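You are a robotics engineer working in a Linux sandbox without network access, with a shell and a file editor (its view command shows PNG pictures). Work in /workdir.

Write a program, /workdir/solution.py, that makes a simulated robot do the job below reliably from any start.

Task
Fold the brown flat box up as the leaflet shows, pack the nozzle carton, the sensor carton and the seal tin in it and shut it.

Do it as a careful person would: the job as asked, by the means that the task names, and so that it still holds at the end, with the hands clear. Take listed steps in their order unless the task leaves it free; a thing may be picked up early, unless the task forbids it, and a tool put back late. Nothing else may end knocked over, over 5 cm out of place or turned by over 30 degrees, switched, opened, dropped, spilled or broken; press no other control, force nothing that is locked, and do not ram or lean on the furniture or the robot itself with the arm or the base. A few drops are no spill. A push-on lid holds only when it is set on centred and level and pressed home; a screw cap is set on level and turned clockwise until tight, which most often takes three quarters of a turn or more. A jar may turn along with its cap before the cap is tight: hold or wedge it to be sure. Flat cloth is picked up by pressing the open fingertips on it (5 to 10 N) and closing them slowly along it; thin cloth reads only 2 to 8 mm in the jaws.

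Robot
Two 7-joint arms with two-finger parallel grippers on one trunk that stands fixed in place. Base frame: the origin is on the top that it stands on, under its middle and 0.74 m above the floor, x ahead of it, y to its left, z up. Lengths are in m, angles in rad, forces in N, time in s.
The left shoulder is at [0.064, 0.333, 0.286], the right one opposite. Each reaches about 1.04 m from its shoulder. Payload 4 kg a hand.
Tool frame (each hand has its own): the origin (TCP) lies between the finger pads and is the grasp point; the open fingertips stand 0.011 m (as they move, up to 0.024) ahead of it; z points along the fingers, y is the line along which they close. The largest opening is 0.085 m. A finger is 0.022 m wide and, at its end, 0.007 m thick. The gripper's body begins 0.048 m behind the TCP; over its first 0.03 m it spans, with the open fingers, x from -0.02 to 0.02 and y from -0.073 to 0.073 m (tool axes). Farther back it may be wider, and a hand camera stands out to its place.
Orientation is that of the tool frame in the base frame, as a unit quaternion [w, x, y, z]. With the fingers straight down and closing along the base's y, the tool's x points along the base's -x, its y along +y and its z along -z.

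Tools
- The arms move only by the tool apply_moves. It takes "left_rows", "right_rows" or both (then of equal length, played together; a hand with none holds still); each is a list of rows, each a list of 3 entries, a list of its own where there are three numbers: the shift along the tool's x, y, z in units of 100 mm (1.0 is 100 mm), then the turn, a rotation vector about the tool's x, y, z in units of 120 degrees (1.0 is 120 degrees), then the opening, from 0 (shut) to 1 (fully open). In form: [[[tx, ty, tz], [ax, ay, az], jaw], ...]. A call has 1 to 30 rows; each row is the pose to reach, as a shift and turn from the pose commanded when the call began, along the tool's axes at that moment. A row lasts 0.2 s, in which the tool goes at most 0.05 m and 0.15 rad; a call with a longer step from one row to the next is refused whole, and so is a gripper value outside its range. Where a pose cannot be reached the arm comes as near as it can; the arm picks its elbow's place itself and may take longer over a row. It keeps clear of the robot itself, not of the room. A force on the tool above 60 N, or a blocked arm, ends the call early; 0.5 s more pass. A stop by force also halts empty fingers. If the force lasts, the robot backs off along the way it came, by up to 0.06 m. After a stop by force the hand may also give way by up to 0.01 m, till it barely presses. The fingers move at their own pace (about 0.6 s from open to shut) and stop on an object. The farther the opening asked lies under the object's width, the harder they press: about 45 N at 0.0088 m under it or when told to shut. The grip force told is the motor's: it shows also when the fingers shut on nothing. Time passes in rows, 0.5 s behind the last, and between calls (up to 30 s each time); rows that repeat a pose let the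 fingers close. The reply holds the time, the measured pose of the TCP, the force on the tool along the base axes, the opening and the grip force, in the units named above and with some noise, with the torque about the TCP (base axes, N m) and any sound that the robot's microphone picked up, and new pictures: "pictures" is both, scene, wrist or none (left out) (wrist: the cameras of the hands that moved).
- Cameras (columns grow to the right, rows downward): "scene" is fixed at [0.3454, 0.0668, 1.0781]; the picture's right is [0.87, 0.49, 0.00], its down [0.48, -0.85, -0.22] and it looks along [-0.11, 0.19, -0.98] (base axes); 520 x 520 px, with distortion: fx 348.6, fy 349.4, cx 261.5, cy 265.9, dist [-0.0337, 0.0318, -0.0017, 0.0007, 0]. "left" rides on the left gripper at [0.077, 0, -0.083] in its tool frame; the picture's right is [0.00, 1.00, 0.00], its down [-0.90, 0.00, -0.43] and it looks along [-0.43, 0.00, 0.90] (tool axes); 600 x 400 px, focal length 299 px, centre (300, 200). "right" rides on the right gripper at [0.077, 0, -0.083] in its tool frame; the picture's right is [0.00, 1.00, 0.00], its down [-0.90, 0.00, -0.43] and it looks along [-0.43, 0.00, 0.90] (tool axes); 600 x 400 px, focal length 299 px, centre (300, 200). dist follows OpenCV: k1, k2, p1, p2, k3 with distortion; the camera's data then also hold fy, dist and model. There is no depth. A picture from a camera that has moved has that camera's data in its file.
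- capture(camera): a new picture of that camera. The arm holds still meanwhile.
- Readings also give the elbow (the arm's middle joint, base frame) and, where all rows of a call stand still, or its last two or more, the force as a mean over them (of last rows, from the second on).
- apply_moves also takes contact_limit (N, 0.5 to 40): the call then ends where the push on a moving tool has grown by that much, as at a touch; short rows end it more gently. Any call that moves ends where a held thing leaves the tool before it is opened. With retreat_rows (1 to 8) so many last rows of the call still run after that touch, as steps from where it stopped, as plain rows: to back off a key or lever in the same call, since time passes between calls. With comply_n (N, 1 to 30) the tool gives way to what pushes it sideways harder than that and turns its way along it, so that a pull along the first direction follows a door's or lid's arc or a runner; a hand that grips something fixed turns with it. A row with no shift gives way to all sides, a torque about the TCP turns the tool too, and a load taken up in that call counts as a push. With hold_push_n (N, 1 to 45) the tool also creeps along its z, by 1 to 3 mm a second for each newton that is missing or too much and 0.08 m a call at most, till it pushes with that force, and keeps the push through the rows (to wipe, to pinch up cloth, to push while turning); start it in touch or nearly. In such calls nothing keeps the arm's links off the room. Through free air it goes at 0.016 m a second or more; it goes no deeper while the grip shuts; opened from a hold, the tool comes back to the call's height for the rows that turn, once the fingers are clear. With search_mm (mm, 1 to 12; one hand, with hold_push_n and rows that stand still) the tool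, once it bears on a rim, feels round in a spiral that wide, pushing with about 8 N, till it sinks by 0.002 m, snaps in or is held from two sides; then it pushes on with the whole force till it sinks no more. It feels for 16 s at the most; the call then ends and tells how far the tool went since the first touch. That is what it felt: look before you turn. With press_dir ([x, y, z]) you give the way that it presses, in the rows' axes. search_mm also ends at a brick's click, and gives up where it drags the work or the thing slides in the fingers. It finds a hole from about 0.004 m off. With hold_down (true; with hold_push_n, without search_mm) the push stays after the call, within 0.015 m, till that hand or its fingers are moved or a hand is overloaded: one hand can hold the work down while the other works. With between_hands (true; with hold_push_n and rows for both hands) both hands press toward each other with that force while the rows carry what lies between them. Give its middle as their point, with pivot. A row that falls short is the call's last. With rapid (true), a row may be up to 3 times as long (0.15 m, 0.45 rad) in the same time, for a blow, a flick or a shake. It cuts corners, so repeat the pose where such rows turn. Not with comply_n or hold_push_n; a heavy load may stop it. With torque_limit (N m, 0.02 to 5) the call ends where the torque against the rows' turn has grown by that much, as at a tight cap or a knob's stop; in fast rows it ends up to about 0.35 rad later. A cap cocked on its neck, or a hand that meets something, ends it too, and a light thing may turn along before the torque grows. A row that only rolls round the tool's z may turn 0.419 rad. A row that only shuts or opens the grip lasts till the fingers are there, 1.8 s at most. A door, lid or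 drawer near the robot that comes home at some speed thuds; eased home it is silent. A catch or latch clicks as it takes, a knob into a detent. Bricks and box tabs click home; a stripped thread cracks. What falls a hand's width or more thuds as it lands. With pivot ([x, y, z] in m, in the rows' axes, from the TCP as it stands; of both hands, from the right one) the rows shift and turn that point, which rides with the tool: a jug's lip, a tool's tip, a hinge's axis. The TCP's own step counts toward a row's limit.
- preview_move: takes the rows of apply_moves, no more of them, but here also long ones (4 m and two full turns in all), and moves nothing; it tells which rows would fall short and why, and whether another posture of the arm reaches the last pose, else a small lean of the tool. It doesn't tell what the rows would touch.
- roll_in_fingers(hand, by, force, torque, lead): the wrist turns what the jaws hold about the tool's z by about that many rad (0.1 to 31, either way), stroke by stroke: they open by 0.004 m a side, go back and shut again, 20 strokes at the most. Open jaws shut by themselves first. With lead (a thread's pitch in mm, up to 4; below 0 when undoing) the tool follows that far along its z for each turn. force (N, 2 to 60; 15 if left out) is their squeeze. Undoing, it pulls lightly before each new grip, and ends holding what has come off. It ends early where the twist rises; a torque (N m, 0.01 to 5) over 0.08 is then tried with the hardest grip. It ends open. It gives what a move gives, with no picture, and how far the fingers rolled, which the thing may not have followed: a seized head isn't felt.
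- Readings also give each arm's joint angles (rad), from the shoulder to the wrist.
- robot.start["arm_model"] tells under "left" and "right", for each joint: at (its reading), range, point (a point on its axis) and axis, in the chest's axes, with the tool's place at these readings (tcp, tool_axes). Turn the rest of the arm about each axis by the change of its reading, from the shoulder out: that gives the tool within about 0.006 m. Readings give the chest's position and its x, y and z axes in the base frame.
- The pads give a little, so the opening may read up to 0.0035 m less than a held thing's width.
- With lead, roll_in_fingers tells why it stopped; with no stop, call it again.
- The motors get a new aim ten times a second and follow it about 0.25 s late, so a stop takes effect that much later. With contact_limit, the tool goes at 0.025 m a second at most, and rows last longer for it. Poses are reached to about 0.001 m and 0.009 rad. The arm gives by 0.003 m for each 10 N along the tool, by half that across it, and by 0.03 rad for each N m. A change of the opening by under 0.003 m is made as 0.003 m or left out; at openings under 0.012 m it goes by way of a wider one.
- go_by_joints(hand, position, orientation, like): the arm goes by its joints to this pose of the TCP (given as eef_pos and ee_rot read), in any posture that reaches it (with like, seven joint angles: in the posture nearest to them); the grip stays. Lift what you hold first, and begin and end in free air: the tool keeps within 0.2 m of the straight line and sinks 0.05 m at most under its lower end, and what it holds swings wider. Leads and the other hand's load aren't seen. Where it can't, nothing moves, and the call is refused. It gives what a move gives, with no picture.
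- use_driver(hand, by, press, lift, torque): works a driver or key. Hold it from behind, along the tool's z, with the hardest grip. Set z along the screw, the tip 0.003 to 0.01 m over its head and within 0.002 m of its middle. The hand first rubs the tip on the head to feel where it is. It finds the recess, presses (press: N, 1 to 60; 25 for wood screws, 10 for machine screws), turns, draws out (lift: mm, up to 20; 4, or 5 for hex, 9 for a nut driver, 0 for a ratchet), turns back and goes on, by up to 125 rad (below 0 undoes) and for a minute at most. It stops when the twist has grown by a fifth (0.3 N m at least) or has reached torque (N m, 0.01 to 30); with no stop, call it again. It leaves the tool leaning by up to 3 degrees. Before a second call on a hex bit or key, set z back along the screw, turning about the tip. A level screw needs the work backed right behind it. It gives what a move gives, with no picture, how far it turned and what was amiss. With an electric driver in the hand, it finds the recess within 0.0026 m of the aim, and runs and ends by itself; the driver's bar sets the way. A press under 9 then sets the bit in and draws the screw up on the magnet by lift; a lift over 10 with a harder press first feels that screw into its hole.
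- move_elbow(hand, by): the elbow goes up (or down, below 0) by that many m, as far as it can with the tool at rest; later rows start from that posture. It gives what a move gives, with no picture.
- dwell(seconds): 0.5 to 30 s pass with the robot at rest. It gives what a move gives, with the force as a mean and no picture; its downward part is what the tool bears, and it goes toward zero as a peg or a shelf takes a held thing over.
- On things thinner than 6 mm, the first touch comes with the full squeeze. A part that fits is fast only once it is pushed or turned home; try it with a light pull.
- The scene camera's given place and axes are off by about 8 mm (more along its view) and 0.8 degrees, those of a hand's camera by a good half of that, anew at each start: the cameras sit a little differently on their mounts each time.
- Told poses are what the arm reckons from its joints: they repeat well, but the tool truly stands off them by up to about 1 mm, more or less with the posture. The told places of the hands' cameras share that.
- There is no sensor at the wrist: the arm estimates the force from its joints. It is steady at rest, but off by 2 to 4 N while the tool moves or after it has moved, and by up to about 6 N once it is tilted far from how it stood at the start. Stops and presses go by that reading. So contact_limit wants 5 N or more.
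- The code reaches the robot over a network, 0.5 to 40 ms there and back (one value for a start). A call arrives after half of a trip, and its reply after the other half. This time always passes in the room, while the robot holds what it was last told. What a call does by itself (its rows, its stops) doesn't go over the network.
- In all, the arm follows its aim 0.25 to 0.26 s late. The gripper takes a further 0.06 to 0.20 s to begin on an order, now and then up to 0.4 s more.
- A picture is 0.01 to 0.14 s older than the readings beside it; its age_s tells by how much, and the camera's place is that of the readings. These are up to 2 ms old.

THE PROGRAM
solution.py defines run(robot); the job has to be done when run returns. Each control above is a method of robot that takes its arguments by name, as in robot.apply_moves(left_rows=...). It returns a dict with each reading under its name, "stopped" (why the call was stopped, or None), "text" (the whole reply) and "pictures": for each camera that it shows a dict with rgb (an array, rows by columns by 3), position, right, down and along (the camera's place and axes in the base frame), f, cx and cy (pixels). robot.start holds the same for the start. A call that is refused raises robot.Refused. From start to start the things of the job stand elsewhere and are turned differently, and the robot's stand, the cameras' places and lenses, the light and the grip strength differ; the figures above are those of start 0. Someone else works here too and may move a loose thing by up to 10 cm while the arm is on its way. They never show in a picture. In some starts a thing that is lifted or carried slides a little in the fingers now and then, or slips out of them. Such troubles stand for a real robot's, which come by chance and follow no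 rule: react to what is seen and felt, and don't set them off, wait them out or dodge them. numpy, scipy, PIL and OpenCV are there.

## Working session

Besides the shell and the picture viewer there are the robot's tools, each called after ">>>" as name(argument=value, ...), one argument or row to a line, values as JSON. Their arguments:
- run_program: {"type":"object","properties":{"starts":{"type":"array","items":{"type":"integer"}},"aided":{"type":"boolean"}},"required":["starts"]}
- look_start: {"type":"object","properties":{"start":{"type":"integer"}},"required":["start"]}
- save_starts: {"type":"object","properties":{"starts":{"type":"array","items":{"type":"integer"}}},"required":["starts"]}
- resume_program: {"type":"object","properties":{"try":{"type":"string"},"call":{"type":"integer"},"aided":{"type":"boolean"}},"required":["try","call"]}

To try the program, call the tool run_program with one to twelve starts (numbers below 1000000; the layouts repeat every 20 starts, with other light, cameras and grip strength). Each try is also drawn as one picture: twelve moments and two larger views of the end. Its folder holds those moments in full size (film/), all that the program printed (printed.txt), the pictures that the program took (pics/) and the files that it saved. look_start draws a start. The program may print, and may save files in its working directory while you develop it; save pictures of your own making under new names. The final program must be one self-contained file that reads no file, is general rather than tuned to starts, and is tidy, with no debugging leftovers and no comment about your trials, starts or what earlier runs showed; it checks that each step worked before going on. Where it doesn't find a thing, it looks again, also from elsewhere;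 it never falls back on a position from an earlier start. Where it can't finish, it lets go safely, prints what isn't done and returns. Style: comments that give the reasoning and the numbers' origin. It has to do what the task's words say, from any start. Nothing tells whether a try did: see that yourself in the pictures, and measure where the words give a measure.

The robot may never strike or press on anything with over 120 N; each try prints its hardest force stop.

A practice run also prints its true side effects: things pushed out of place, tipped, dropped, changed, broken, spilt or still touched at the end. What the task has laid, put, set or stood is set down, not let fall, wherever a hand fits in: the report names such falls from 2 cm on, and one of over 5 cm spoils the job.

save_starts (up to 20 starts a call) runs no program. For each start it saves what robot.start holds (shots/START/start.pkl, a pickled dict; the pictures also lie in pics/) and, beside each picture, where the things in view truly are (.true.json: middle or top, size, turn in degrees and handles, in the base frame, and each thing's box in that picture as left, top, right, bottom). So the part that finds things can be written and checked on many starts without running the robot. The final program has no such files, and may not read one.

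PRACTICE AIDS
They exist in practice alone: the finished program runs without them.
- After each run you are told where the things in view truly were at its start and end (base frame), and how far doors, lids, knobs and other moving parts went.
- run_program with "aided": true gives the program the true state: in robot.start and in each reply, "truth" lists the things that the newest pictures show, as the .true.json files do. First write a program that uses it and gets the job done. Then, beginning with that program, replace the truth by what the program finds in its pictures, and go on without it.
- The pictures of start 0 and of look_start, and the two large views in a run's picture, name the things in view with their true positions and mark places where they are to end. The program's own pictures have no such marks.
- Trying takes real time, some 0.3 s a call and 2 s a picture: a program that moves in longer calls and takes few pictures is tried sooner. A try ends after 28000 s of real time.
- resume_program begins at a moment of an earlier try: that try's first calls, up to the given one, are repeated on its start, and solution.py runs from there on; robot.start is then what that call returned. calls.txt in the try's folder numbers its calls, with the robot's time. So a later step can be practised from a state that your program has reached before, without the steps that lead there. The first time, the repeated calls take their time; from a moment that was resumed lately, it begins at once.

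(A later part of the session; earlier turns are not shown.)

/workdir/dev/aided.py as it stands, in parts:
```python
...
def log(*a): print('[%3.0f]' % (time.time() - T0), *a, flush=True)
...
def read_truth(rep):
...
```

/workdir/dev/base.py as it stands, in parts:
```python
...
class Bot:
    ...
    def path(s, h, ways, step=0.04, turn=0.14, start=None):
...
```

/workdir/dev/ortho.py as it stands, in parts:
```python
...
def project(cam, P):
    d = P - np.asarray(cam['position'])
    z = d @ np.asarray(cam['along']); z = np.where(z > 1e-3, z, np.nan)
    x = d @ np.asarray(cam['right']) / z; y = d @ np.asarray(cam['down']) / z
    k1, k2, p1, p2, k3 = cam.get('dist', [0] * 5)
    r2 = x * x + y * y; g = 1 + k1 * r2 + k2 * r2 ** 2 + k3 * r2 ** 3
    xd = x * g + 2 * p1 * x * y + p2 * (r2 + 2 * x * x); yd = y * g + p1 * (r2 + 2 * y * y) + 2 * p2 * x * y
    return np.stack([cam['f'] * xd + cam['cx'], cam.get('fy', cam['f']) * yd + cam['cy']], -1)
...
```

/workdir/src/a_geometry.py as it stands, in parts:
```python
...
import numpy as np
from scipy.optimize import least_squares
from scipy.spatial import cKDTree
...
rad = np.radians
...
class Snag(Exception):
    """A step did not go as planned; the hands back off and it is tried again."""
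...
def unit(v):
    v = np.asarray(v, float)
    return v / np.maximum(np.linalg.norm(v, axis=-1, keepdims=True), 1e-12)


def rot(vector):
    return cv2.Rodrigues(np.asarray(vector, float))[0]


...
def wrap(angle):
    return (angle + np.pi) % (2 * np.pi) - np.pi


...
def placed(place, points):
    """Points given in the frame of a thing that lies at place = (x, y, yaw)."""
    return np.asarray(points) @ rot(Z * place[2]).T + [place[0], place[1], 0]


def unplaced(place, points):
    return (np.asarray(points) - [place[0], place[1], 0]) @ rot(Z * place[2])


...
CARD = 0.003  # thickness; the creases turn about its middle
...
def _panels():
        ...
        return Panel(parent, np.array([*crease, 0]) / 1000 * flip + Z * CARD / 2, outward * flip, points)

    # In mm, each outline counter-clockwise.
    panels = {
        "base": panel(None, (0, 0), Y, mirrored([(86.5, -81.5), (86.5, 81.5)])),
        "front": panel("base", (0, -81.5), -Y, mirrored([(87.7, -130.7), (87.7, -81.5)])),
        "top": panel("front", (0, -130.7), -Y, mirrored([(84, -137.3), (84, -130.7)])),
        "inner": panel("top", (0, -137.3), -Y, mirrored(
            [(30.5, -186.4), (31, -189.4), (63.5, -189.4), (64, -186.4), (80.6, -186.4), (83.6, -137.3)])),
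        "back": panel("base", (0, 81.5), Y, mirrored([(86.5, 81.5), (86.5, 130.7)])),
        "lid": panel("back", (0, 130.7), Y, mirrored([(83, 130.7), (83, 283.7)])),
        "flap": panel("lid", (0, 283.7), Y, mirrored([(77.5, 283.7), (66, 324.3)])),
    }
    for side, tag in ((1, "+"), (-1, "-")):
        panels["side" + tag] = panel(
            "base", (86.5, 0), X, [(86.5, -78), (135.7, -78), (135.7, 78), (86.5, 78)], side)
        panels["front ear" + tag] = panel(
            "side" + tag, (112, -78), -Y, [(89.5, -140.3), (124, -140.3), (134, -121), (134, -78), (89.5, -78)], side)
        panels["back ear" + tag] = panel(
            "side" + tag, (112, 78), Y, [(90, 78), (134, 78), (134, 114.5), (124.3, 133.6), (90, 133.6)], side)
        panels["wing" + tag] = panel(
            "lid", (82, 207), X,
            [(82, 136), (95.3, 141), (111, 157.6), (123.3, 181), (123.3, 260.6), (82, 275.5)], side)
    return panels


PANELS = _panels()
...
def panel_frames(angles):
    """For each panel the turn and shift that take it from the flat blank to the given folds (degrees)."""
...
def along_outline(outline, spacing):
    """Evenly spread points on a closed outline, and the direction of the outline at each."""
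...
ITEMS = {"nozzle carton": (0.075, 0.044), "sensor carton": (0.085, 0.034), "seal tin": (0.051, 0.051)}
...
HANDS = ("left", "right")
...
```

View /tmp/s.png

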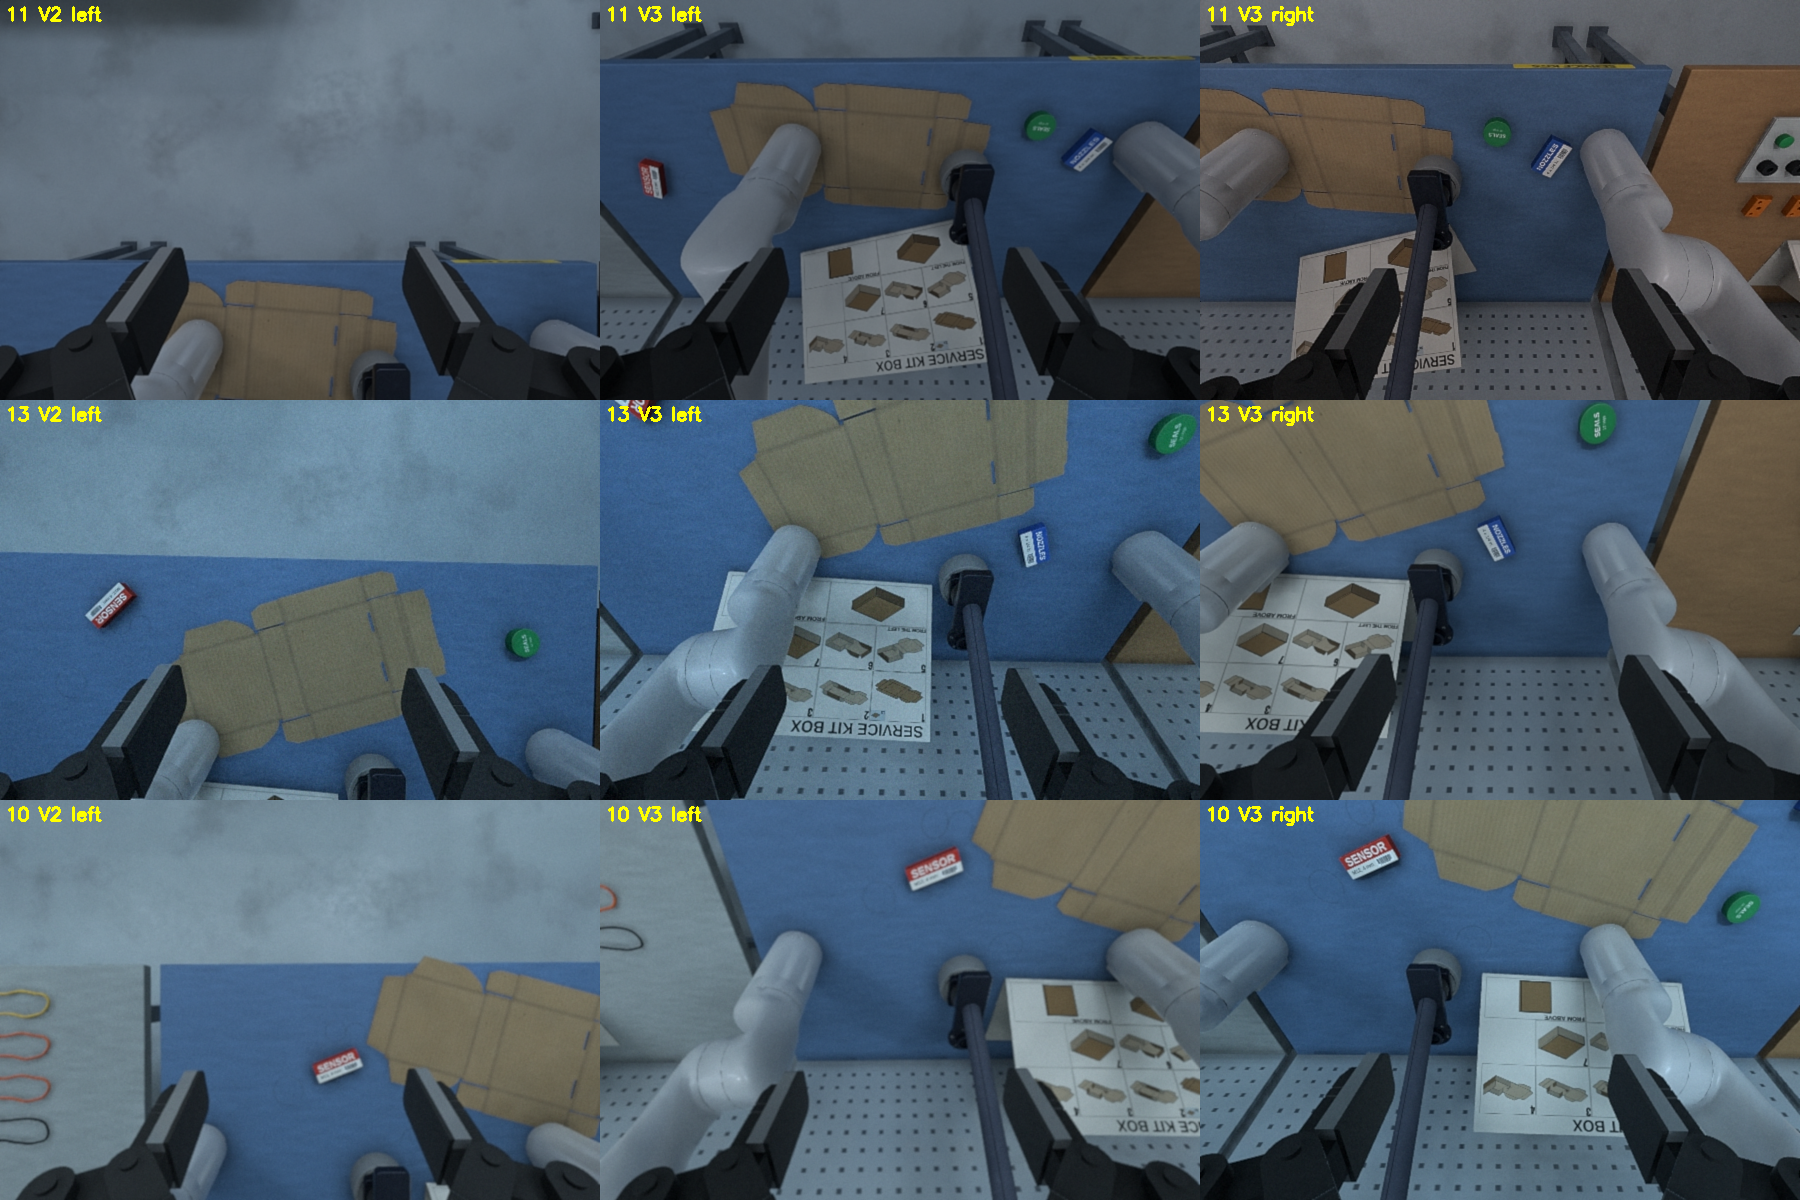

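```bash
cd /workdir; cat > /tmp/cs.py <<'EOF'
import pickle, sys, glob
exec(open('src/a_geometry.py').read()); exec(open('src/c_plan.py').read())
class Job: pass
exec(open('dev/aided.py').read())
sys.path.insert(0,'dev'); from ortho import project
def feat(rgb):
    L=np.log(cv2.GaussianBlur(rgb.astype(np.float32),(0,0),0.8)+4)
    return np.dstack([L[...,0]-L[...,2], L[...,1]-(L[...,0]+L[...,2])/2, L.mean(-1)])
for d in sorted(glob.glob('runs/053_*')):
    sh=pickle.load(open(d+'/shots.pkl','rb'))
    T=[t for s in sh for t in s[3]]
    place,_,items,leaf=read_truth({'truth':T})
    for cam in HANDS:
        B,C,W=[],[],[]; I={n:[] for n in ITEMS}
        for s in sh:
            if s[1]!=cam or s[0]=='start': continue
            F=feat(s[2]['rgb'])
            def samp(P):
                uv=project(s[2],P); ok=(uv[:,0]>2)&(uv[:,0]<597)&(uv[:,1]>2)&(uv[:,1]<240); uv=uv[ok].round().astype(int); return F[uv[:,1],uv[:,0]]
            g=np.array([[x,y,0.003] for x in np.linspace(-.07,.07,12) for y in np.linspace(-.15,.1,20)])
            C.append(samp(placed(place,g)))
            f=F[:240].reshape(-1,3); b=f[f[:,0]<-0.5]; B.append(b[::50])
            for n in items:
                w,h=ITEMS[n]; g=np.array([[x*w,y*h,0.02] for x in np.linspace(-.35,.35,9) for y in np.linspace(-.35,.35,8)])
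                I[n].append(samp(placed(items[n],g)))
        B,C=np.vstack(B),np.vstack(C); b=np.median(B,0)
        out='%s %-5s bench %s sd %s card-b %s sd %s'%(d[-7:],cam,b.round(2),(1.48*np.median(abs(B-b),0)).round(2),(np.median(C,0)-b).round(2),(1.48*np.median(abs(C-np.median(C,0)),0)).round(2))
        for n,k in (('seal tin',1),('sensor carton',0),('nozzle carton',0)):
            v=np.vstack(I[n])-b if I[n] else []
            if len(v): out+=' | %s %s'%(n[:3],np.percentile(v[:,k],[10,50,90]).round(2))+(' g%.2f'%np.percentile(v[:,1],15) if n[:3]=='sen' else '')
        print(out)
EOF
python3 /tmp/cs.py
```

```text
_start0 left  bench [-0.69  0.02  4.43] sd [0.03 0.01 0.1 ] card-b [0.96 0.04 0.03] sd [0.01 0.01 0.07] | sea [0.13 0.62 0.83] | sen [0.51 0.73 1.08] g-0.19 | noz [-0.4   0.4   0.57]
_start0 right bench [-0.67  0.02  4.47] sd [0.02 0.01 0.13] card-b [0.95 0.04 0.07] sd [0.02 0.01 0.05] | sea [0.19 0.58 0.75] | noz [-0.4   0.4   0.57]
start10 left  bench [-0.72  0.03  4.56] sd [0.02 0.01 0.08] card-b [0.94 0.04 0.11] sd [0.01 0.   0.04] | sen [0.39 0.84 1.35] g-0.32 | noz [-0.59  0.13  0.52]
start10 right bench [-0.81  0.05  4.5 ] sd [0.03 0.01 0.12] card-b [0.95 0.04 0.14] sd [0.01 0.01 0.08] | sea [0.26 0.63 0.72] | sen [0.52 0.63 0.98] g-0.16 | noz [-0.33  0.4   0.58]
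start11 left  bench [-0.7   0.01  4.26] sd [0.02 0.01 0.13] card-b [0.97 0.04 0.06] sd [0.02 0.01 0.11] | sea [0.16 0.55 0.81] | sen [0.56 0.79 0.99] g-0.17 | noz [0.03 0.46 0.57]
start11 right bench [-0.55 -0.01  4.28] sd [0.02 0.01 0.12] card-b [0.97 0.04 0.08] sd [0.02 0.01 0.12] | sea [0.31 0.63 0.74] | noz [-0.52  0.19  0.56]
start12 left  bench [-0.51  0.    4.29] sd [0.01 0.01 0.09] card-b [0.96 0.04 0.27] sd [0.02 0.01 0.11] | sea [0.17 0.33 0.75] | sen [0.54 0.78 1.  ] g-0.16 | noz [-0.11  0.4   0.54]
start12 right bench [-0.59  0.01  4.37] sd [0.05 0.01 0.12] card-b [0.92 0.04 0.13] sd [0.01 0.   0.12] | sea [0.19 0.56 0.75] | sen [0.53 0.83 1.17] g-0.23 | noz [-0.35  0.32  0.52]
start13 left  bench [-0.86  0.05  4.49] sd [0.04 0.01 0.11] card-b [0.95 0.04 0.08] sd [0.02 0.01 0.05] | sea [0.14 0.62 0.8 ] | sen [0.56 0.8  1.03] g-0.18 | noz [-0.63  0.19  0.56]
start13 right bench [-0.7   0.03  4.49] sd [0.03 0.01 0.11] card-b [0.94 0.04 0.1 ] sd [0.01 0.01 0.06] | sea [0.27 0.66 0.83] | noz [-0.11  0.4   0.55]
start16 left  bench [-0.72  0.03  4.43] sd [0.05 0.01 0.15] card-b [0.94 0.04 0.13] sd [0.01 0.   0.07] | sea [0.26 0.54 0.74] | sen [0.55 0.63 1.52] g-0.48 | noz [-0.58  0.25  0.55]
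start16 right bench [-0.57  0.04  4.41] sd [0.04 0.01 0.15] card-b [0.94 0.04 0.1 ] sd [0.02 0.01 0.07] | sea [0.29 0.59 0.74] | sen [0.55 0.77 0.91] g-0.15 | noz [-0.4   0.24  0.53]
_start3 left  bench [-0.58  0.05  4.36] sd [0.04 0.01 0.13] card-b [0.92 0.04 0.08] sd [0.02 0.01 0.07] | sea [0.16 0.41 0.73] | noz [0.08 0.42 0.52]
_start3 right bench [-0.6   0.04  4.35] sd [0.05 0.01 0.18] card-b [0.91 0.04 0.1 ] sd [0.02 0.01 0.09] | sea [0.07 0.53 0.79] | sen [0.49 0.58 0.99] g-0.16 | noz [0.08 0.35 0.51]
_start5 left  bench [-0.66  0.02  4.41] sd [0.04 0.01 0.14] card-b [0.94 0.04 0.15] sd [0.01 0.01 0.08] | sea [0.23 0.43 0.7 ] | sen [0.53 0.89 1.42] g-0.26 | noz [-0.51  0.47  0.55]
_start5 right bench [-0.64  0.03  4.07] sd [0.05 0.01 0.09] card-b [0.95 0.04 0.16] sd [0.02 0.01 0.06] | sen [0.49 0.62 1.  ] g-0.18 | noz [-0.78  0.02  0.53]
_start7 left  bench [-0.7   0.04  4.44] sd [0.04 0.01 0.14] card-b [0.93 0.04 0.14] sd [0.02 0.01 0.11] | sea [0.1  0.19 0.5 ] | sen [0.53 0.61 0.97] g-0.17 | noz [-0.24  0.38  0.53]
_start7 right bench [-0.67  0.04  4.42] sd [0.04 0.01 0.12] card-b [0.93 0.04 0.05] sd [0.02 0.01 0.14] | sea [0.33 0.56 0.72] | sen [0.5  0.68 0.91] g-0.16 | noz [-0.56  0.3   0.52]
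```

```bash
cd /workdir; ls runs/036_start2/pics | grep png | tr '\n' ' ' | cut -c1-900; echo; ls runs/041_start2/pics | grep png | tr '\n' ' '; echo;  ls runs/051_start2/pics | grep png | tr '\n' ' '
```

```text
112_right.png 113_scene.png 114_right.png 115_left.png 131_left.png 146_right.png 160_right.png 175_left.png 190_left.png 195_right.png 197_right.png 199_right.png 201_right.png 203_right.png 205_right.png 207_right.png 210_right.png 212_right.png 214_right.png 216_right.png 218_right.png 220_right.png 222_right.png 224_right.png 226_right.png 228_right.png 230_right.png 232_right.png 234_right.png 236_right.png 238_right.png 240_right.png 242_right.png 249_left.png 

261_left.png 262_scene.png 263_right.png 264_left.png 269_right.png 271_right.png 273_right.png 275_right.png 277_right.png 279_right.png 281_right.png 284_right.png 301_right.png 318_left.png 334_right.png 
369_scene.png 370_scene.png 371_right.png 372_left.png 391_right.png 392_scene.png 395_right.png 396_scene.png 399_right.png 400_scene.png 404_right.png 405_scene.png 408_right.png 409_scene.png 412_right.png 413_scene.png 415_right.png 416_scene.png 418_right.png 419_scene.png 421_right.png 422_scene.png 424_right.png 425_scene.png 427_right.png 428_scene.png 430_right.png 431_scene.png 433_right.png 434_scene.png 436_right.png 437_scene.png 439_right.png 440_scene.png 442_left.png 443_right.png 444_scene.png 
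```

```bash
cd /workdir; python3 - <<'EOF'
import cv2, numpy as np
fs=['036_start2/pics/114_right','036_start2/pics/131_left','036_start2/pics/175_left','036_start2/pics/190_left','036_start2/pics/249_left','041_start2/pics/334_right']
ims=[cv2.resize(cv2.imread('runs/'+f+'.png')[:270,50:550],None,fx=1.8,fy=1.8,interpolation=cv2.INTER_CUBIC) for f in fs]
cv2.imwrite('/tmp/s.png', np.vstack([np.hstack(ims[i:i+2]) for i in range(0,6,2)]))
EOF
```

```text
(no output)
```

View /tmp/s.png

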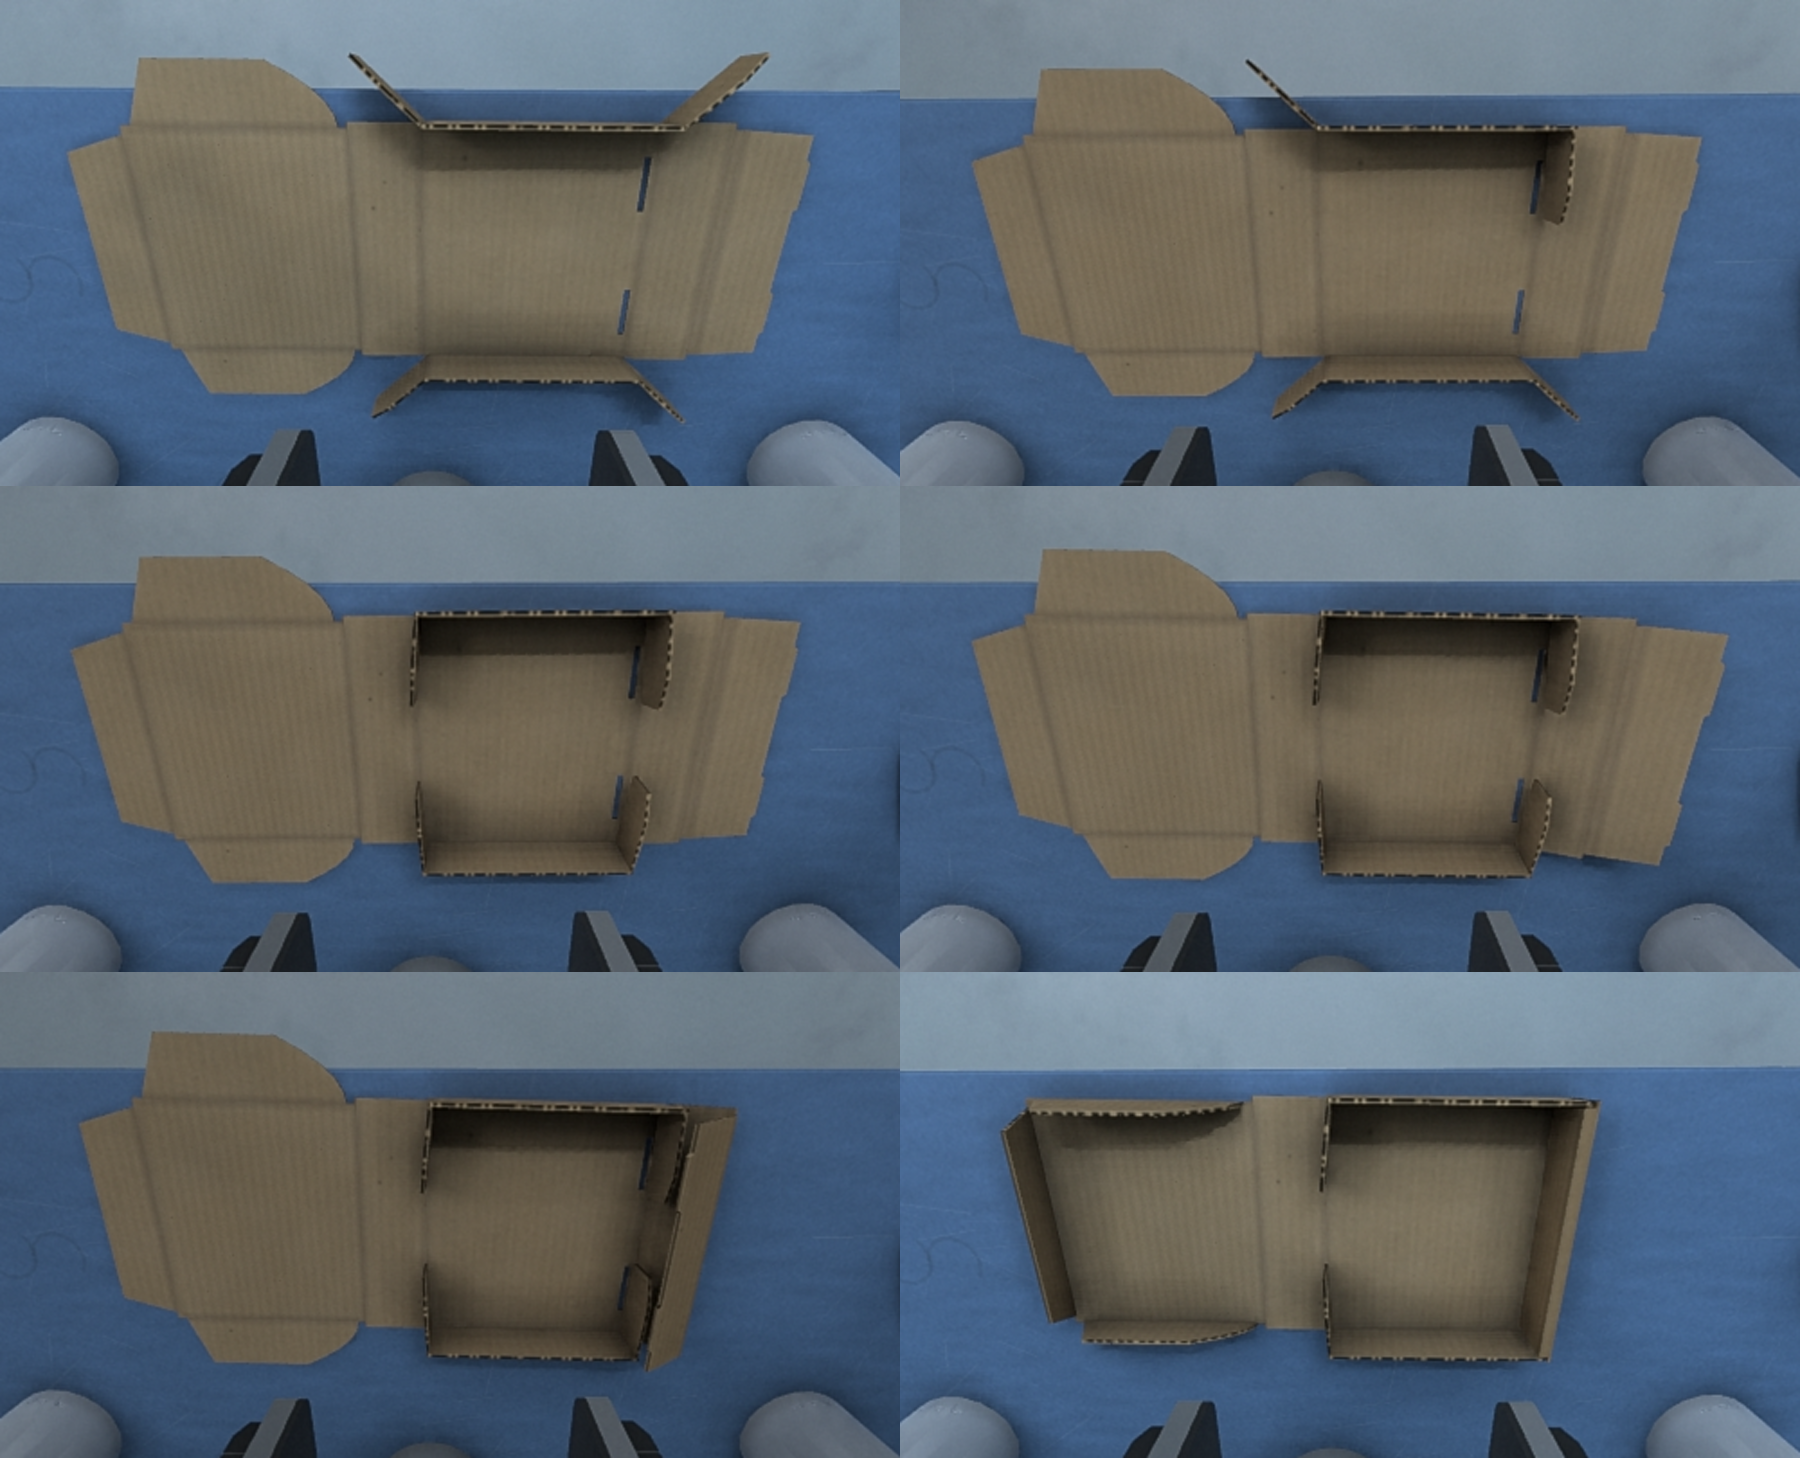

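```bash
cd /workdir; cat > src/b_sight.py <<'EOF'


# ---------------------------------------------------------------------------------------------
# Sight. Each camera has its own colour cast, so colours are told against the bench's blue, by
# two ratios that shade leaves alone: "warm" is log(red / blue), "green" is green against both.
# Against the bench, card is 0.94 warm, anything white or grey about 0.5, the tin 0.55 green.
# ---------------------------------------------------------------------------------------------

def sample(image, uv):
    flat = np.asarray(uv, np.float32).reshape(-1, 2)
    padded = np.resize(flat, (-(-len(flat) // 1000), 1000, 2))  # remap takes fewer than 32767 rows
    return cv2.remap(image, padded, None, cv2.INTER_LINEAR, borderMode=cv2.BORDER_REPLICATE).ravel()[:len(flat)].reshape(uv.shape[:-1])


class Camera:
    def __init__(self):
        self.mount = np.zeros(6)  # its turn and shift from the told place, in its own axes
        self.blue = np.zeros(2)  # the bench's warm and green


class View:
    """A picture of a hand's camera, taken with the fingers open."""

    def __init__(self, picture, camera):
        self.camera = camera
        self.axes = np.column_stack([picture[name] for name in ("right", "down", "along")])
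        self.position = np.array(picture["position"])
        self.focal, self.centre = picture["f"], np.array([picture["cx"], picture["cy"]])
        red, green, blue = cv2.split(np.log(cv2.GaussianBlur(picture["rgb"].astype(np.float32), (0, 0), 0.7) + 4))
        self.ratios, self.light = (red - blue, green - (red + blue) / 2), (red + green + blue) / 3

    @property
    def eye(self):
        return self.position + self.axes @ self.camera.mount[3:]

    def project(self, points):
        local = (points - self.eye) @ (self.axes @ rot(self.camera.mount[:3]))
        return self.centre + self.focal * local[..., :2] / np.maximum(local[..., 2:], 0.01)

    def shows(self, uv):
        """Inside the picture, and not where the fingers are: under row 245, on either side."""
        across, row = np.abs(uv[..., 0] - self.centre[0]), uv[..., 1]
        return (across < 296) & (row > 3) & (row < np.where(across < 100, 385, 245))

    def warm(self, uv):
        return sample(self.ratios[0], uv) - self.camera.blue[0]

    def green(self, uv):
        return sample(self.ratios[1], uv) - self.camera.blue[1]

    def on_bench(self, uv):
        return (np.abs(self.warm(uv)) < 0.18) & (np.abs(self.green(uv)) < 0.1)

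    def on_card(self, uv):
        return (np.abs(self.warm(uv) - 0.94) < 0.2) & (np.abs(self.green(uv) - 0.04) < 0.1)


def grid(x_range, y_range, spacing, height=0.0):
    x, y = np.meshgrid(np.arange(*x_range, spacing), np.arange(*y_range, spacing), indexing="ij")
    return np.dstack([x, y, np.full_like(x, height)])


def learn_blue(camera, views):
    """Round the robot's foot the bench is the bluest thing of any size."""
    points = grid((0, 0.2), (-0.4, 0.4), 0.005).reshape(-1, 3)
    pixels = [(view, view.project(points)) for view in views]
    ratios = np.hstack([[sample(image, uv[view.shows(uv)]) for image in view.ratios] for view, uv in pixels if view.shows(uv).any()])
    camera.blue = np.median(ratios[:, np.abs(ratios[0] - np.percentile(ratios[0], 10)) < 0.15], axis=1)


class BenchPlan:
    """What any of the views shows at each spot of the bench's level. What stands up hides some, but adds no blue."""
    SPACING = 0.004

    def __init__(self, views):
        self.points = grid((-0.5, 0.7), (-0.95, 0.95), self.SPACING)
        self.blue, self.card, self.seen = np.zeros((3, *self.points.shape[:2]), bool)
        for view in views:
            uv = view.project(self.points)
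            shown = view.shows(uv)
            self.blue |= shown & view.on_bench(uv)
            self.card |= shown & view.on_card(uv)
            self.seen |= shown
        solid = cv2.morphologyEx(self.blue.astype(np.uint8), cv2.MORPH_OPEN, np.ones((4, 4), np.uint8))
        xs = self.points[solid.sum(axis=1) * self.SPACING > 0.3, 0, 0]
        ys = self.points[0, solid.sum(axis=0) * self.SPACING > 0.15, 1]
        if len(xs) < 50 or len(ys) < 50:
            raise Snag("the bench is not in view")
        # From beyond the bench's edge its blue side, 0.03 deep, shows too.
        eye = max((view.eye for view in views), key=lambda e: e[0])
        self.edges = xs[0], xs[-1] - max(eye[0] - xs[-1], 0) * 0.03 / eye[2], ys[0], ys[-1]
        x, y = self.points[..., 0], self.points[..., 1]
        self.inside = (x > xs[0]) & (x < xs[-1]) & (y > ys[0]) & (y < ys[-1])

    def cells(self, points):
        return ((points - self.points[0, 0]) / self.SPACING)[..., 1::-1]

    def match(self, field, points, weights, yaws):
        """The place at which the field, summed over these weighted points, is greatest, and that sum."""
        coarse = cv2.blur(field.astype(np.float32), (3, 3))[::3, ::3]
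        half = int(np.linalg.norm(points, axis=1).max() / self.SPACING / 3) + 1
        best = -np.inf, None
        for yaw in yaws:
            kernel = np.zeros((2 * half + 1,) * 2, np.float32)
            np.add.at(kernel, tuple(np.round(placed((0, 0, yaw), points)[:, :2].T / self.SPACING / 3).astype(int) + half), weights)
            score = cv2.filter2D(coarse, -1, kernel, borderType=cv2.BORDER_CONSTANT)
            if score.max() > best[0]:
                i, j = np.unravel_index(score.argmax(), score.shape)
                best = score.max(), np.array([*self.points[3 * i, 3 * j, :2], yaw])
        fine = cv2.GaussianBlur(field.astype(np.float32), (0, 0), 1.0)
        steps = np.vstack([np.zeros(3), np.diag([0.008, 0.008, 0.04])])
        fit = minimize(lambda place: -sample(fine, self.cells(placed(place, points))) @ weights, best[1],
                       method="Nelder-Mead", options={"initial_simplex": best[1] + steps, "xatol": 0.0003})
        return fit.x, -fit.fun

    def blank(self):
        points = grid((-0.15, 0.15), (-0.204, 0.34), 0.005).reshape(-1, 3)
        on_card = within_blank(points)
        field = self.inside * ((self.card & ~self.blue) * 1.0 - self.blue)
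        place, score = self.match(field, points, np.where(on_card, 1, -1) / len(points), rad(np.arange(0, 360, 4)))
        if score < 0.5:
            raise Snag("the flat box is not in view")
        return place

    def leaflet(self, box):
        """Its front edge lies on the bench, with bare bench or the blank before it, and the bench never shows behind."""
        points = grid((-0.04, 0.1), (-0.25, 0.25), 0.004).reshape(-1, 3) + [0.002, 0.002, 0]
        covered = (points[:, 0] > 0) & (np.abs(points[:, 1]) < 0.21)
        free = self.blue | within_blank(unplaced(box, self.points))
        field = self.inside * self.seen * np.where(free, -1.0, 1.0)
        weights = np.where(covered, 0.5 / covered.sum(), -0.5 / (~covered).sum())
        weights[covered & (points[:, 0] > 0.03)] *= 0.5
        yaws = rad(np.add.outer([0, 180], np.arange(-36, 37, 4)).ravel())
        return self.match(field, points, weights, yaws)


def within_blank(points):
    mask = np.zeros((600, 600), np.uint8)  # in mm
    for panel in PANELS.values():
        cv2.fillPoly(mask, [np.round(panel.outline[:, :2] * 1000 + 250).astype(np.int32)], 1)
    return sample(mask, np.clip(points[..., :2] * 1000 + 250, 0, 599)) > 0


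EDGES = {name: along_outline(panel.outline, 0.005) for name, panel in PANELS.items()}


def faces(frames, place, name):
    """The outlines of a panel's two faces, in the base frame."""
    R, t = frames[name]
    return [placed(place, (PANELS[name].outline + Z * side * CARD / 2) @ R.T + t) for side in (1, -1)]


def drawn(view, place, frames):
    """The picture's mask of the card."""
    mask = np.zeros(view.light.shape, np.uint8)
    for name in PANELS:
        hull = cv2.convexHull(np.round(view.project(np.vstack(faces(frames, place, name))) * 8).astype(np.int32))
        cv2.fillConvexPoly(mask, hull, 1, shift=3)
    return mask


def silhouette(view, place, angles, reach, names=PANELS):
    """Pairs points of the card's outline (box frame) with where card truly meets bench, within reach pixels."""
    frames = panel_frames(angles)
    parts = [(EDGES[name][0] @ R.T + t, EDGES[name][1] @ R.T, np.tile(R[:, 2], (len(EDGES[name][0]), 1)))
             for name, (R, t) in frames.items() if name in names]
    points, along, normal = (np.vstack(part) for part in zip(*parts))

    def shift(way):
        return view.project(placed(place, points + 0.001 * way)) - uv

    uv = view.project(placed(place, points))
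    out = unit(shift(along))[:, ::-1] * [1, -1]
    out *= np.sign((out * shift(np.cross(along, normal))).sum(axis=1, keepdims=True))
    points = points + normal * CARD / 2 * np.sign((out * shift(normal)).sum(axis=1, keepdims=True))
    uv = view.project(placed(place, points))
    mask = drawn(view, place, frames)
    outer = view.shows(uv) & (sample(mask, uv[:, None] + out[:, None] * np.array([[2], [5]])).sum(axis=1) == 0)
    points, uv, out = points[outer], uv[outer], out[outer]
    if not len(points):
        return points, uv, out
    offsets = np.arange(-reach - 2, reach + 2.1, 0.5)
    warm = view.warm(uv[:, None] + out[:, None] * offsets[:, None]) - 0.47
    crossing = (warm[:, 4:-5] > 0) & (warm[:, 5:-4] <= 0) & (warm[:, :-9] > 0.2) & (warm[:, 9:] < -0.27)
    first = np.where(crossing, np.abs(offsets[4:-5]), 99).argmin(axis=1) + 4
    found = crossing.any(axis=1)
    before, after = (warm[np.flatnonzero(found), first[found] + i] for i in (0, 1))
    offset = offsets[first[found]] + 0.5 * before / (before - after)
    return points[found], uv[found] + out[found] * offset[:, None], out[found]


def fit_place(views, place, angles, cameras=(), reaches=(10, 5, 3), names=PANELS):
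    """Refines the box's place, and the mounts of these cameras with it. Returns it, with the count of good points."""
    def misses(values):
        for i, camera in enumerate(cameras):
            camera.mount = values[3 + 6 * i:9 + 6 * i]
        gaps = [((view.project(placed(values[:3], points)) - uv) * out).sum(axis=1) for view, (points, uv, out) in zip(views, pairs)]
        # A mount is off by about 0.008 rad and 0.004 m; the place keeps to the guess where nothing shows.
        return np.concatenate(gaps + [values[3:] / np.tile([0.016] * 3 + [0.008] * 3, len(cameras)), (values[:3] - place) * 5])

    values = np.concatenate([place] + [camera.mount for camera in cameras])
    for reach in reaches:
        pairs = [silhouette(view, values[:3], angles, reach, names) for view in views]
        values = least_squares(misses, values, loss="cauchy", f_scale=reach / 5, x_scale=0.01, diff_step=None).x
    return values[:3], int((np.abs(misses(values)) < 1).sum())
EOF
sed -i 's/^from scipy.optimize import least_squares/from scipy.optimize import least_squares, minimize/' src/a_geometry.py
cat > dev/lib.py <<'EOF'
import pickle, sys, glob, time
for f in ('a_geometry','b_sight','c_plan'): exec(open(f'/workdir/src/{f}.py').read())
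class Job: pass
exec(open('/workdir/dev/aided.py').read())
EOF
cat > dev/tsurvey.py <<'EOF'
exec(open('/workdir/dev/lib.py').read())
tiles=[]
for d in sorted(glob.glob('runs/053_*')):
    sh=pickle.load(open(d+'/shots.pkl','rb'))
    T=[t for s in sh for t in s[3]]
    place,_,items,leaf=read_truth({'truth':T})
    cams={h:Camera() for h in HANDS}; t=time.time()
    V=[View(s[2],cams[s[1]]) for s in sh if s[0][0]=='V']; C=[View(s[2],cams[s[1]]) for s in sh if s[0][0]=='C']
    for h in HANDS: learn_blue(cams[h],[v for v in V if v.camera is cams[h]])
    P=BenchPlan(V); p0=P.blank(); t1=time.time()-t
    p1,n=fit_place(V+C,p0,{},list(cams.values()),(12,8,4,3)); t2=time.time()-t
    P=BenchPlan(V); lf,sc=P.leaflet(p1)
    e=lambda a,b: np.array([(a[0]-b[0])*1000,(a[1]-b[1])*1000,np.degrees(wrap(a[2]-b[2]))]).round(1)
    print(d[-7:],len(C),'coarse',e(p0,place),'fine',e(p1,place),n,'bench',np.round(P.edges,3),'leaf',lf.round(3),'%.2f'%sc,e(lf,leaf) if leaf is not None else '','t %.1f %.1f %.1f'%(t1,t2,time.time()-t))
    print('      single', ' '.join(str(e(fit_place([v],p1,{})[0],p1)) for v in C), [np.r_[np.degrees(c.mount[:3]),c.mount[3:]*1000].round(1).tolist() for c in cams.values()])
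    im=np.dstack([P.blue*255,P.seen*90,P.card*255]).astype(np.uint8).copy()
    cv2.polylines(im,[P.cells(placed(lf,[[0,-.21,0],[0,.21,0],[.193,.21,0],[.193,-.21,0]])).astype(np.int32)],True,(255,255,255))
    x0,x1,y0,y1=P.edges; cv2.polylines(im,[P.cells(np.array([[x0,y0,0],[x1,y0,0],[x1,y1,0],[x0,y1,0]])).astype(np.int32)],True,(0,255,255))
    tiles.append(im[::-1,::-1])
cv2.imwrite('/tmp/s.png',np.vstack([np.hstack(tiles[i:i+3]) for i in range(0,9,3)]))
EOF
python3 dev/tsurvey.py
```

```text
_start0 3 coarse [ 8.2  3.7 -0. ] fine [ 0.5  0.5 -0.1] 1560 bench [-0.372  0.312 -0.41   0.814] leaf [-0.118  0.198  3.141] 0.72  t 0.6 1.0 1.3
      single [ 0.2 -0.   0.1] [-0.  -0.1 -0. ] [ 0.2 -0.8 -0. ] [[-0.4, -0.1, 0.3, 1.7, 3.3, -2.9], [-0.5, 0.1, -0.3, 4.5, 0.3, 1.4]]
start10 4 coarse [0.6 2.4 0.6] fine [ 1.4  2.  -0. ] 1775 bench [-0.268  0.412 -0.806  0.422] leaf [-0.016 -0.307  3.09 ] 0.70  t 0.5 1.0 1.2
      single [0.  0.1 0. ] [ 0.1 -0.3 -0. ] [ 0.  -0.4 -0. ] [ 0.1  0.4 -0.1] [[0.3, 0.1, 0.7, -2.5, -6.3, -14.1], [0.0, -0.1, -0.2, -0.7, 2.1, 0.8]]
start11 3 coarse [ 0.9  4.2 -0.3] fine [1.7 2.6 0. ] 1499 bench [-0.468  0.214 -0.406  0.814] leaf [-0.196  0.204  3.438] 0.73  t 0.5 0.9 1.1
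      single [-0.   0.1 -0.1] [-0. -0.  0.] [-0.1 -0.3 -0. ] [[-0.2, -0.3, 0.1, 3.3, 3.2, 0.2], [0.2, 0.1, -0.1, -2.9, -5.6, -0.9]]
start12 6 coarse [-0.6 -7.4 -0.2] fine [-0.5 -0.3 -0. ] 2007 bench [-0.1    0.58  -0.806  0.418] leaf [ 0.307 -0.238 -0.038] 0.77 [-2.8  1.  -0.2] t 0.5 1.1 1.3
      single [-0.1 -0.7 -0. ] [ 0.1 -0.1 -0. ] [-0.1  0.1 -0.1] [ 0.1 -0.3  0. ] [ 0.1 -0.  -0. ] [ 0.2  0.2 -0. ] [[-0.2, 0.0, -0.4, 2.4, -0.3, -3.4], [0.2, -0.5, -0.1, -0.7, 3.1, -1.9]]
start13 3 coarse [-4.3  2.4 -0.1] fine [-1.3  1.2  0.1] 1791 bench [-0.276  0.408 -0.41   0.814] leaf [-0.013  0.274  3.077] 0.62  t 0.4 0.8 1.0
      single [0.1 0.1 0. ] [-0.1 -0.2 -0.1] [-0.   0.3  0. ] [[0.0, 0.1, -1.0, 1.7, -2.7, 1.0], [-0.6, 0.1, -0.2, -2.8, -2.9, 6.1]]
start16 6 coarse [-5.8 -9.4 -0.3] fine [ 0.8 -0.6  0. ] 2171 bench [-0.052  0.632 -0.754  0.466] leaf [ 0.294 -0.268 -0.083] 0.76 [-2.5 -0.2  0.2] t 0.5 1.1 1.3
      single [ 0.  -0.6  0. ] [0.1 0.2 0. ] [-0.1  0.2  0. ] [-0.   0.2 -0. ] [ 0.2 -0.1  0. ] [ 0.2 -0.  -0.1] [[0.2, -0.6, -0.4, 2.9, -4.1, 7.4], [0.2, 0.1, 0.3, -5.0, 2.8, -3.2]]
_start3 6 coarse [ 3.6 -4.6  0.1] fine [-0.7 -2.3 -0. ] 2340 bench [-0.052  0.632 -0.758  0.466] leaf [ 0.402 -0.178 -0.   ] 0.78 [ 0.5 -2.7  1. ] t 0.3 0.9 1.1
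      single [-0.3  0.  -0. ] [0.3 0.3 0. ] [-0.   0.5  0. ] [ 0.2  0.1 -0. ] [ 0.1 -0.4  0. ] [-0.2 -0.6  0. ] [[-0.7, 0.2, -0.2, 2.5, -3.4, 5.9], [-0.1, -0.6, -0.5, 2.6, 3.2, 2.8]]
_start5 3 coarse [-3.3  0.5 -0. ] fine [-0.1 -1.7  0.1] 1371 bench [-0.052  0.632 -0.562  0.662] leaf [ 0.339  0.031 -0.314] 0.77 [-0.9 -0.8  0. ] t 0.5 1.0 1.2
      single [-0.   0.1  0.1] [ 0.1 -0.1  0. ] [ 0.1  0.1 -0. ] [[0.7, 0.3, -0.1, -0.7, -0.1, 0.6], [-0.5, 0.4, 0.1, 2.3, -0.9, -4.1]]
_start7 6 coarse [-2.1 -1.   0.2] fine [-0.2 -1.8  0. ] 1928 bench [-0.1    0.584 -0.81   0.418] leaf [ 0.321 -0.133  0.315] 0.76 [-2.3 -0.   0.1] t 0.5 1.1 1.3
      single [ 0.8 -0.2  0.1] [-0.2 -0.3  0. ] [ 0.2 -1.8 -0.1] [-0.1 -0.2  0. ] [ 0.3  0.5 -0. ] [-0.1  1.8 -0. ] [[-0.2, 0.4, -0.4, -0.6, -3.6, -1.9], [-0.3, -0.0, 0.0, 0.3, -1.7, 1.3]]
```

View /tmp/s.png

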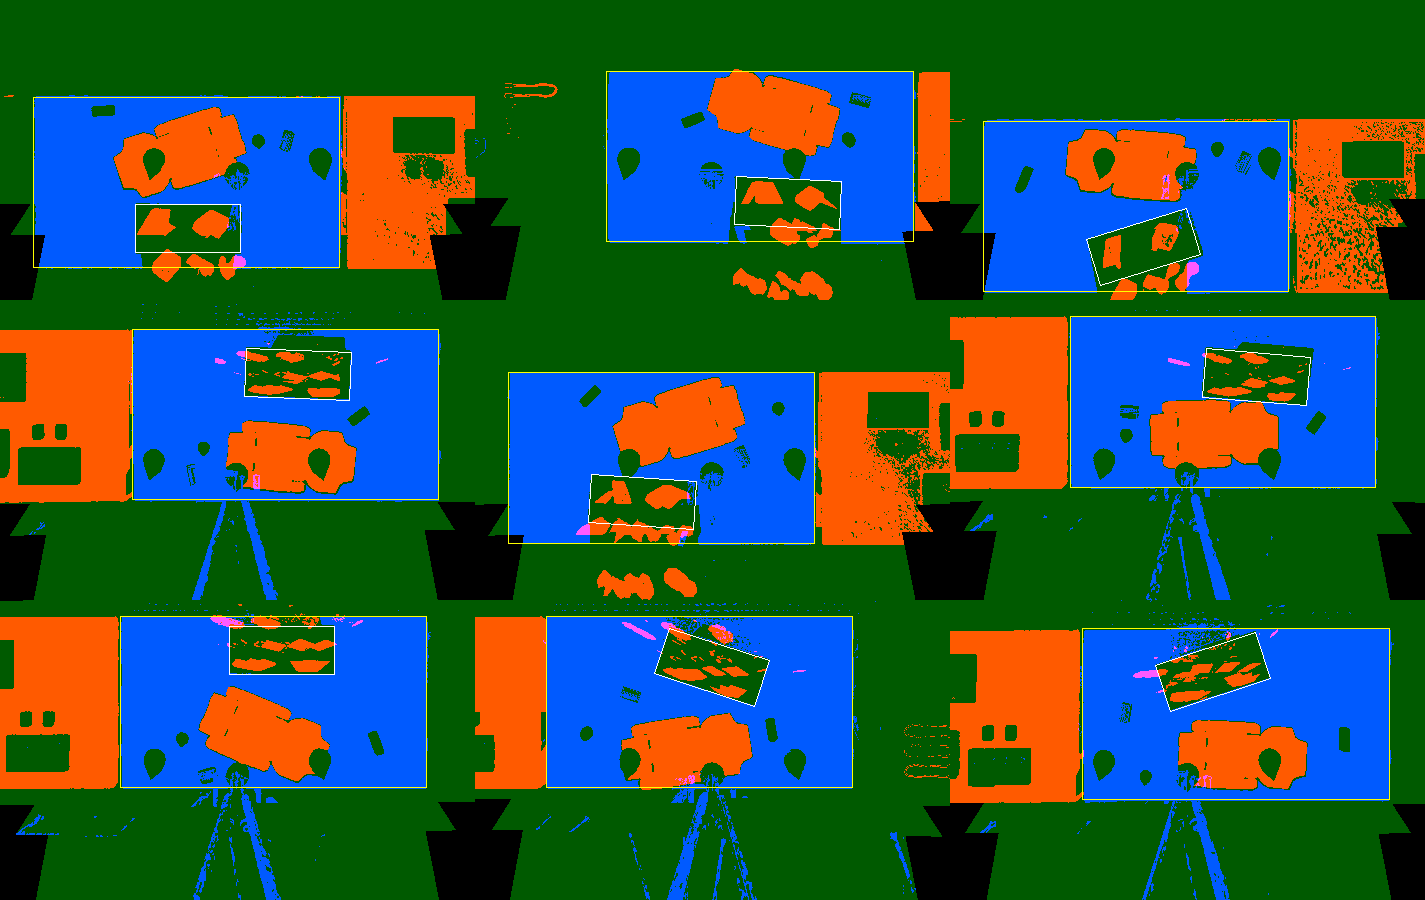

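```bash
cd /workdir; cat > /tmp/res.py <<'EOF'
exec(open('/workdir/dev/lib.py').read())
from collections import defaultdict
R=defaultdict(list)
for d in sorted(glob.glob('runs/053_*')):
    sh=pickle.load(open(d+'/shots.pkl','rb'))
    T=[t for s in sh for t in s[3]]
    place,_,items,leaf=read_truth({'truth':T})
    cams={h:Camera() for h in HANDS}
    V=[View(s[2],cams[s[1]]) for s in sh if s[0][0]=='V']; C=[View(s[2],cams[s[1]]) for s in sh if s[0][0]=='C']
    for h in HANDS: learn_blue(cams[h],[v for v in V if v.camera is cams[h]])
    p1,n=fit_place(V+C,place,{},list(cams.values()),(12,8,4,3))
    print(d[-7:], (unplaced(place,[p1[0],p1[1],0])*1000).round(1))
    for v in C:
        for name in PANELS:
            pts,uv,out=silhouette(v,place,{},5,[name])
            if not len(pts): continue
            E,D=EDGES[name]; k=np.linalg.norm(pts[:,None,:2]-E[:,:2],axis=-1).argmin(1)
            o=np.cross(D[k],Z); P=v.project(placed(place,pts))
            s=((v.project(placed(place,pts+0.001*o))-P)*out).sum(1)
            r=((uv-P)*out).sum(1)/s
            for kk,oo,rr in zip(k,o,r): R[(name,tuple(oo[:2].round(2)+0),round(float(E[kk]@oo)*1000,1))].append(rr)
for k in sorted(R):
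    if len(R[k])>40: print(k[0],[float(x) for x in k[1]],k[2],len(R[k]),'%.2f'%np.median(R[k]))
EOF
python3 /tmp/res.py
```

```text
_start0 [0.6 0.4 0. ]
start10 [0.9 2.3 0. ]
start11 [1.5 2.8 0. ]
start12 [0.5 0.4 0. ]
start13 [-1.   1.5  0. ]
start16 [-0.8  0.6  0. ]
_start3 [-0.2  2.3  0. ]
_start5 [0.3 1.7 0. ]
_start7 [0.2 1.8 0. ]
back ear+ [0.0, 1.0] 133.6 203 1.57
back ear+ [0.89, 0.45] 171.3 140 0.40
back ear+ [1.0, 0.0] 134.0 269 0.22
back ear- [-1.0, 0.0] 134.0 279 -0.08
back ear- [-0.89, 0.45] 171.3 160 0.31
back ear- [0.0, 1.0] 133.6 230 1.79
flap [-0.96, 0.27] 151.9 128 0.14
flap [0.0, 1.0] 324.3 390 1.18
flap [0.96, 0.27] 151.9 100 0.26
front ear+ [0.0, -1.0] 140.3 154 -2.17
front ear+ [0.89, -0.46] 174.6 80 -1.51
front ear+ [1.0, 0.0] 134.0 230 0.18
front ear- [-1.0, 0.0] 134.0 247 -0.25
front ear- [-0.89, -0.46] 174.6 113 -1.20
front ear- [0.0, -1.0] 140.3 209 -1.91
inner [-1.0, -0.06] 91.8 259 -0.04
inner [0.0, -1.0] 186.4 146 -2.00
inner [0.0, -1.0] 189.4 292 -1.78
inner [1.0, -0.06] 91.8 192 0.07
side+ [1.0, 0.0] 135.7 1030 0.51
side- [-1.0, 0.0] 135.7 1133 -0.01
wing+ [0.34, 0.94] 287.0 134 2.13
wing+ [0.73, -0.69] -27.6 168 -0.22
wing+ [0.89, -0.47] 24.9 158 -0.63
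wing+ [1.0, 0.0] 123.3 385 0.01
wing- [-1.0, 0.0] 123.3 468 -0.04
wing- [-0.89, -0.47] 24.9 189 -1.03
wing- [-0.73, -0.69] -27.6 198 -0.68
wing- [-0.34, 0.94] 287.0 185 1.85
```

```bash
cd /workdir; python3 - <<'EOF'
s=open('src/a_geometry.py').read()
s=s.replace("[(30.5, -186.4), (31, -189.4), (63.5, -189.4), (64, -186.4), (80.6, -186.4), (83.6, -137.3)]","[(30.5, -184.4), (31, -187.6), (63.5, -187.6), (64, -184.4), (80.6, -184.4), (83.6, -137.3)]")
s=s.replace("(66, 324.3)","(66, 325.6)")
s=s.replace("[(89.5, -140.3), (124, -140.3), (134, -121), (134, -78), (89.5, -78)]","[(89.5, -138.3), (123.5, -138.3), (134, -118), (134, -78), (89.5, -78)]")
s=s.replace("[(90, 78), (134, 78), (134, 114.5), (124.3, 133.6), (90, 133.6)]","[(89.5, 78), (134, 78), (134, 115.3), (123.8, 135.3), (89.5, 135.3)]")
s=s.replace("[(82, 136), (95.3, 141), (111, 157.6), (123.3, 181), (123.3, 260.6), (82, 275.5)]","[(82, 137), (95.3, 141.6), (111, 158.6), (123.3, 183.3), (123.3, 262.7), (82, 277.6)]")
open('src/a_geometry.py','w').write(s)
EOF
python3 /tmp/res.py | head -9
```

```text
_start0 [ 0.7 -1.4  0. ]
start10 [0.9 0.6 0. ]
start11 [1.6 1.  0. ]
start12 [ 0.5 -1.3  0. ]
start13 [-1.  -0.1  0. ]
start16 [-0.7 -1.   0. ]
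_start3 [-0.2  0.7  0. ]
_start5 [0.3 0.1 0. ]
_start7 [0.1 0.3 0. ]
```

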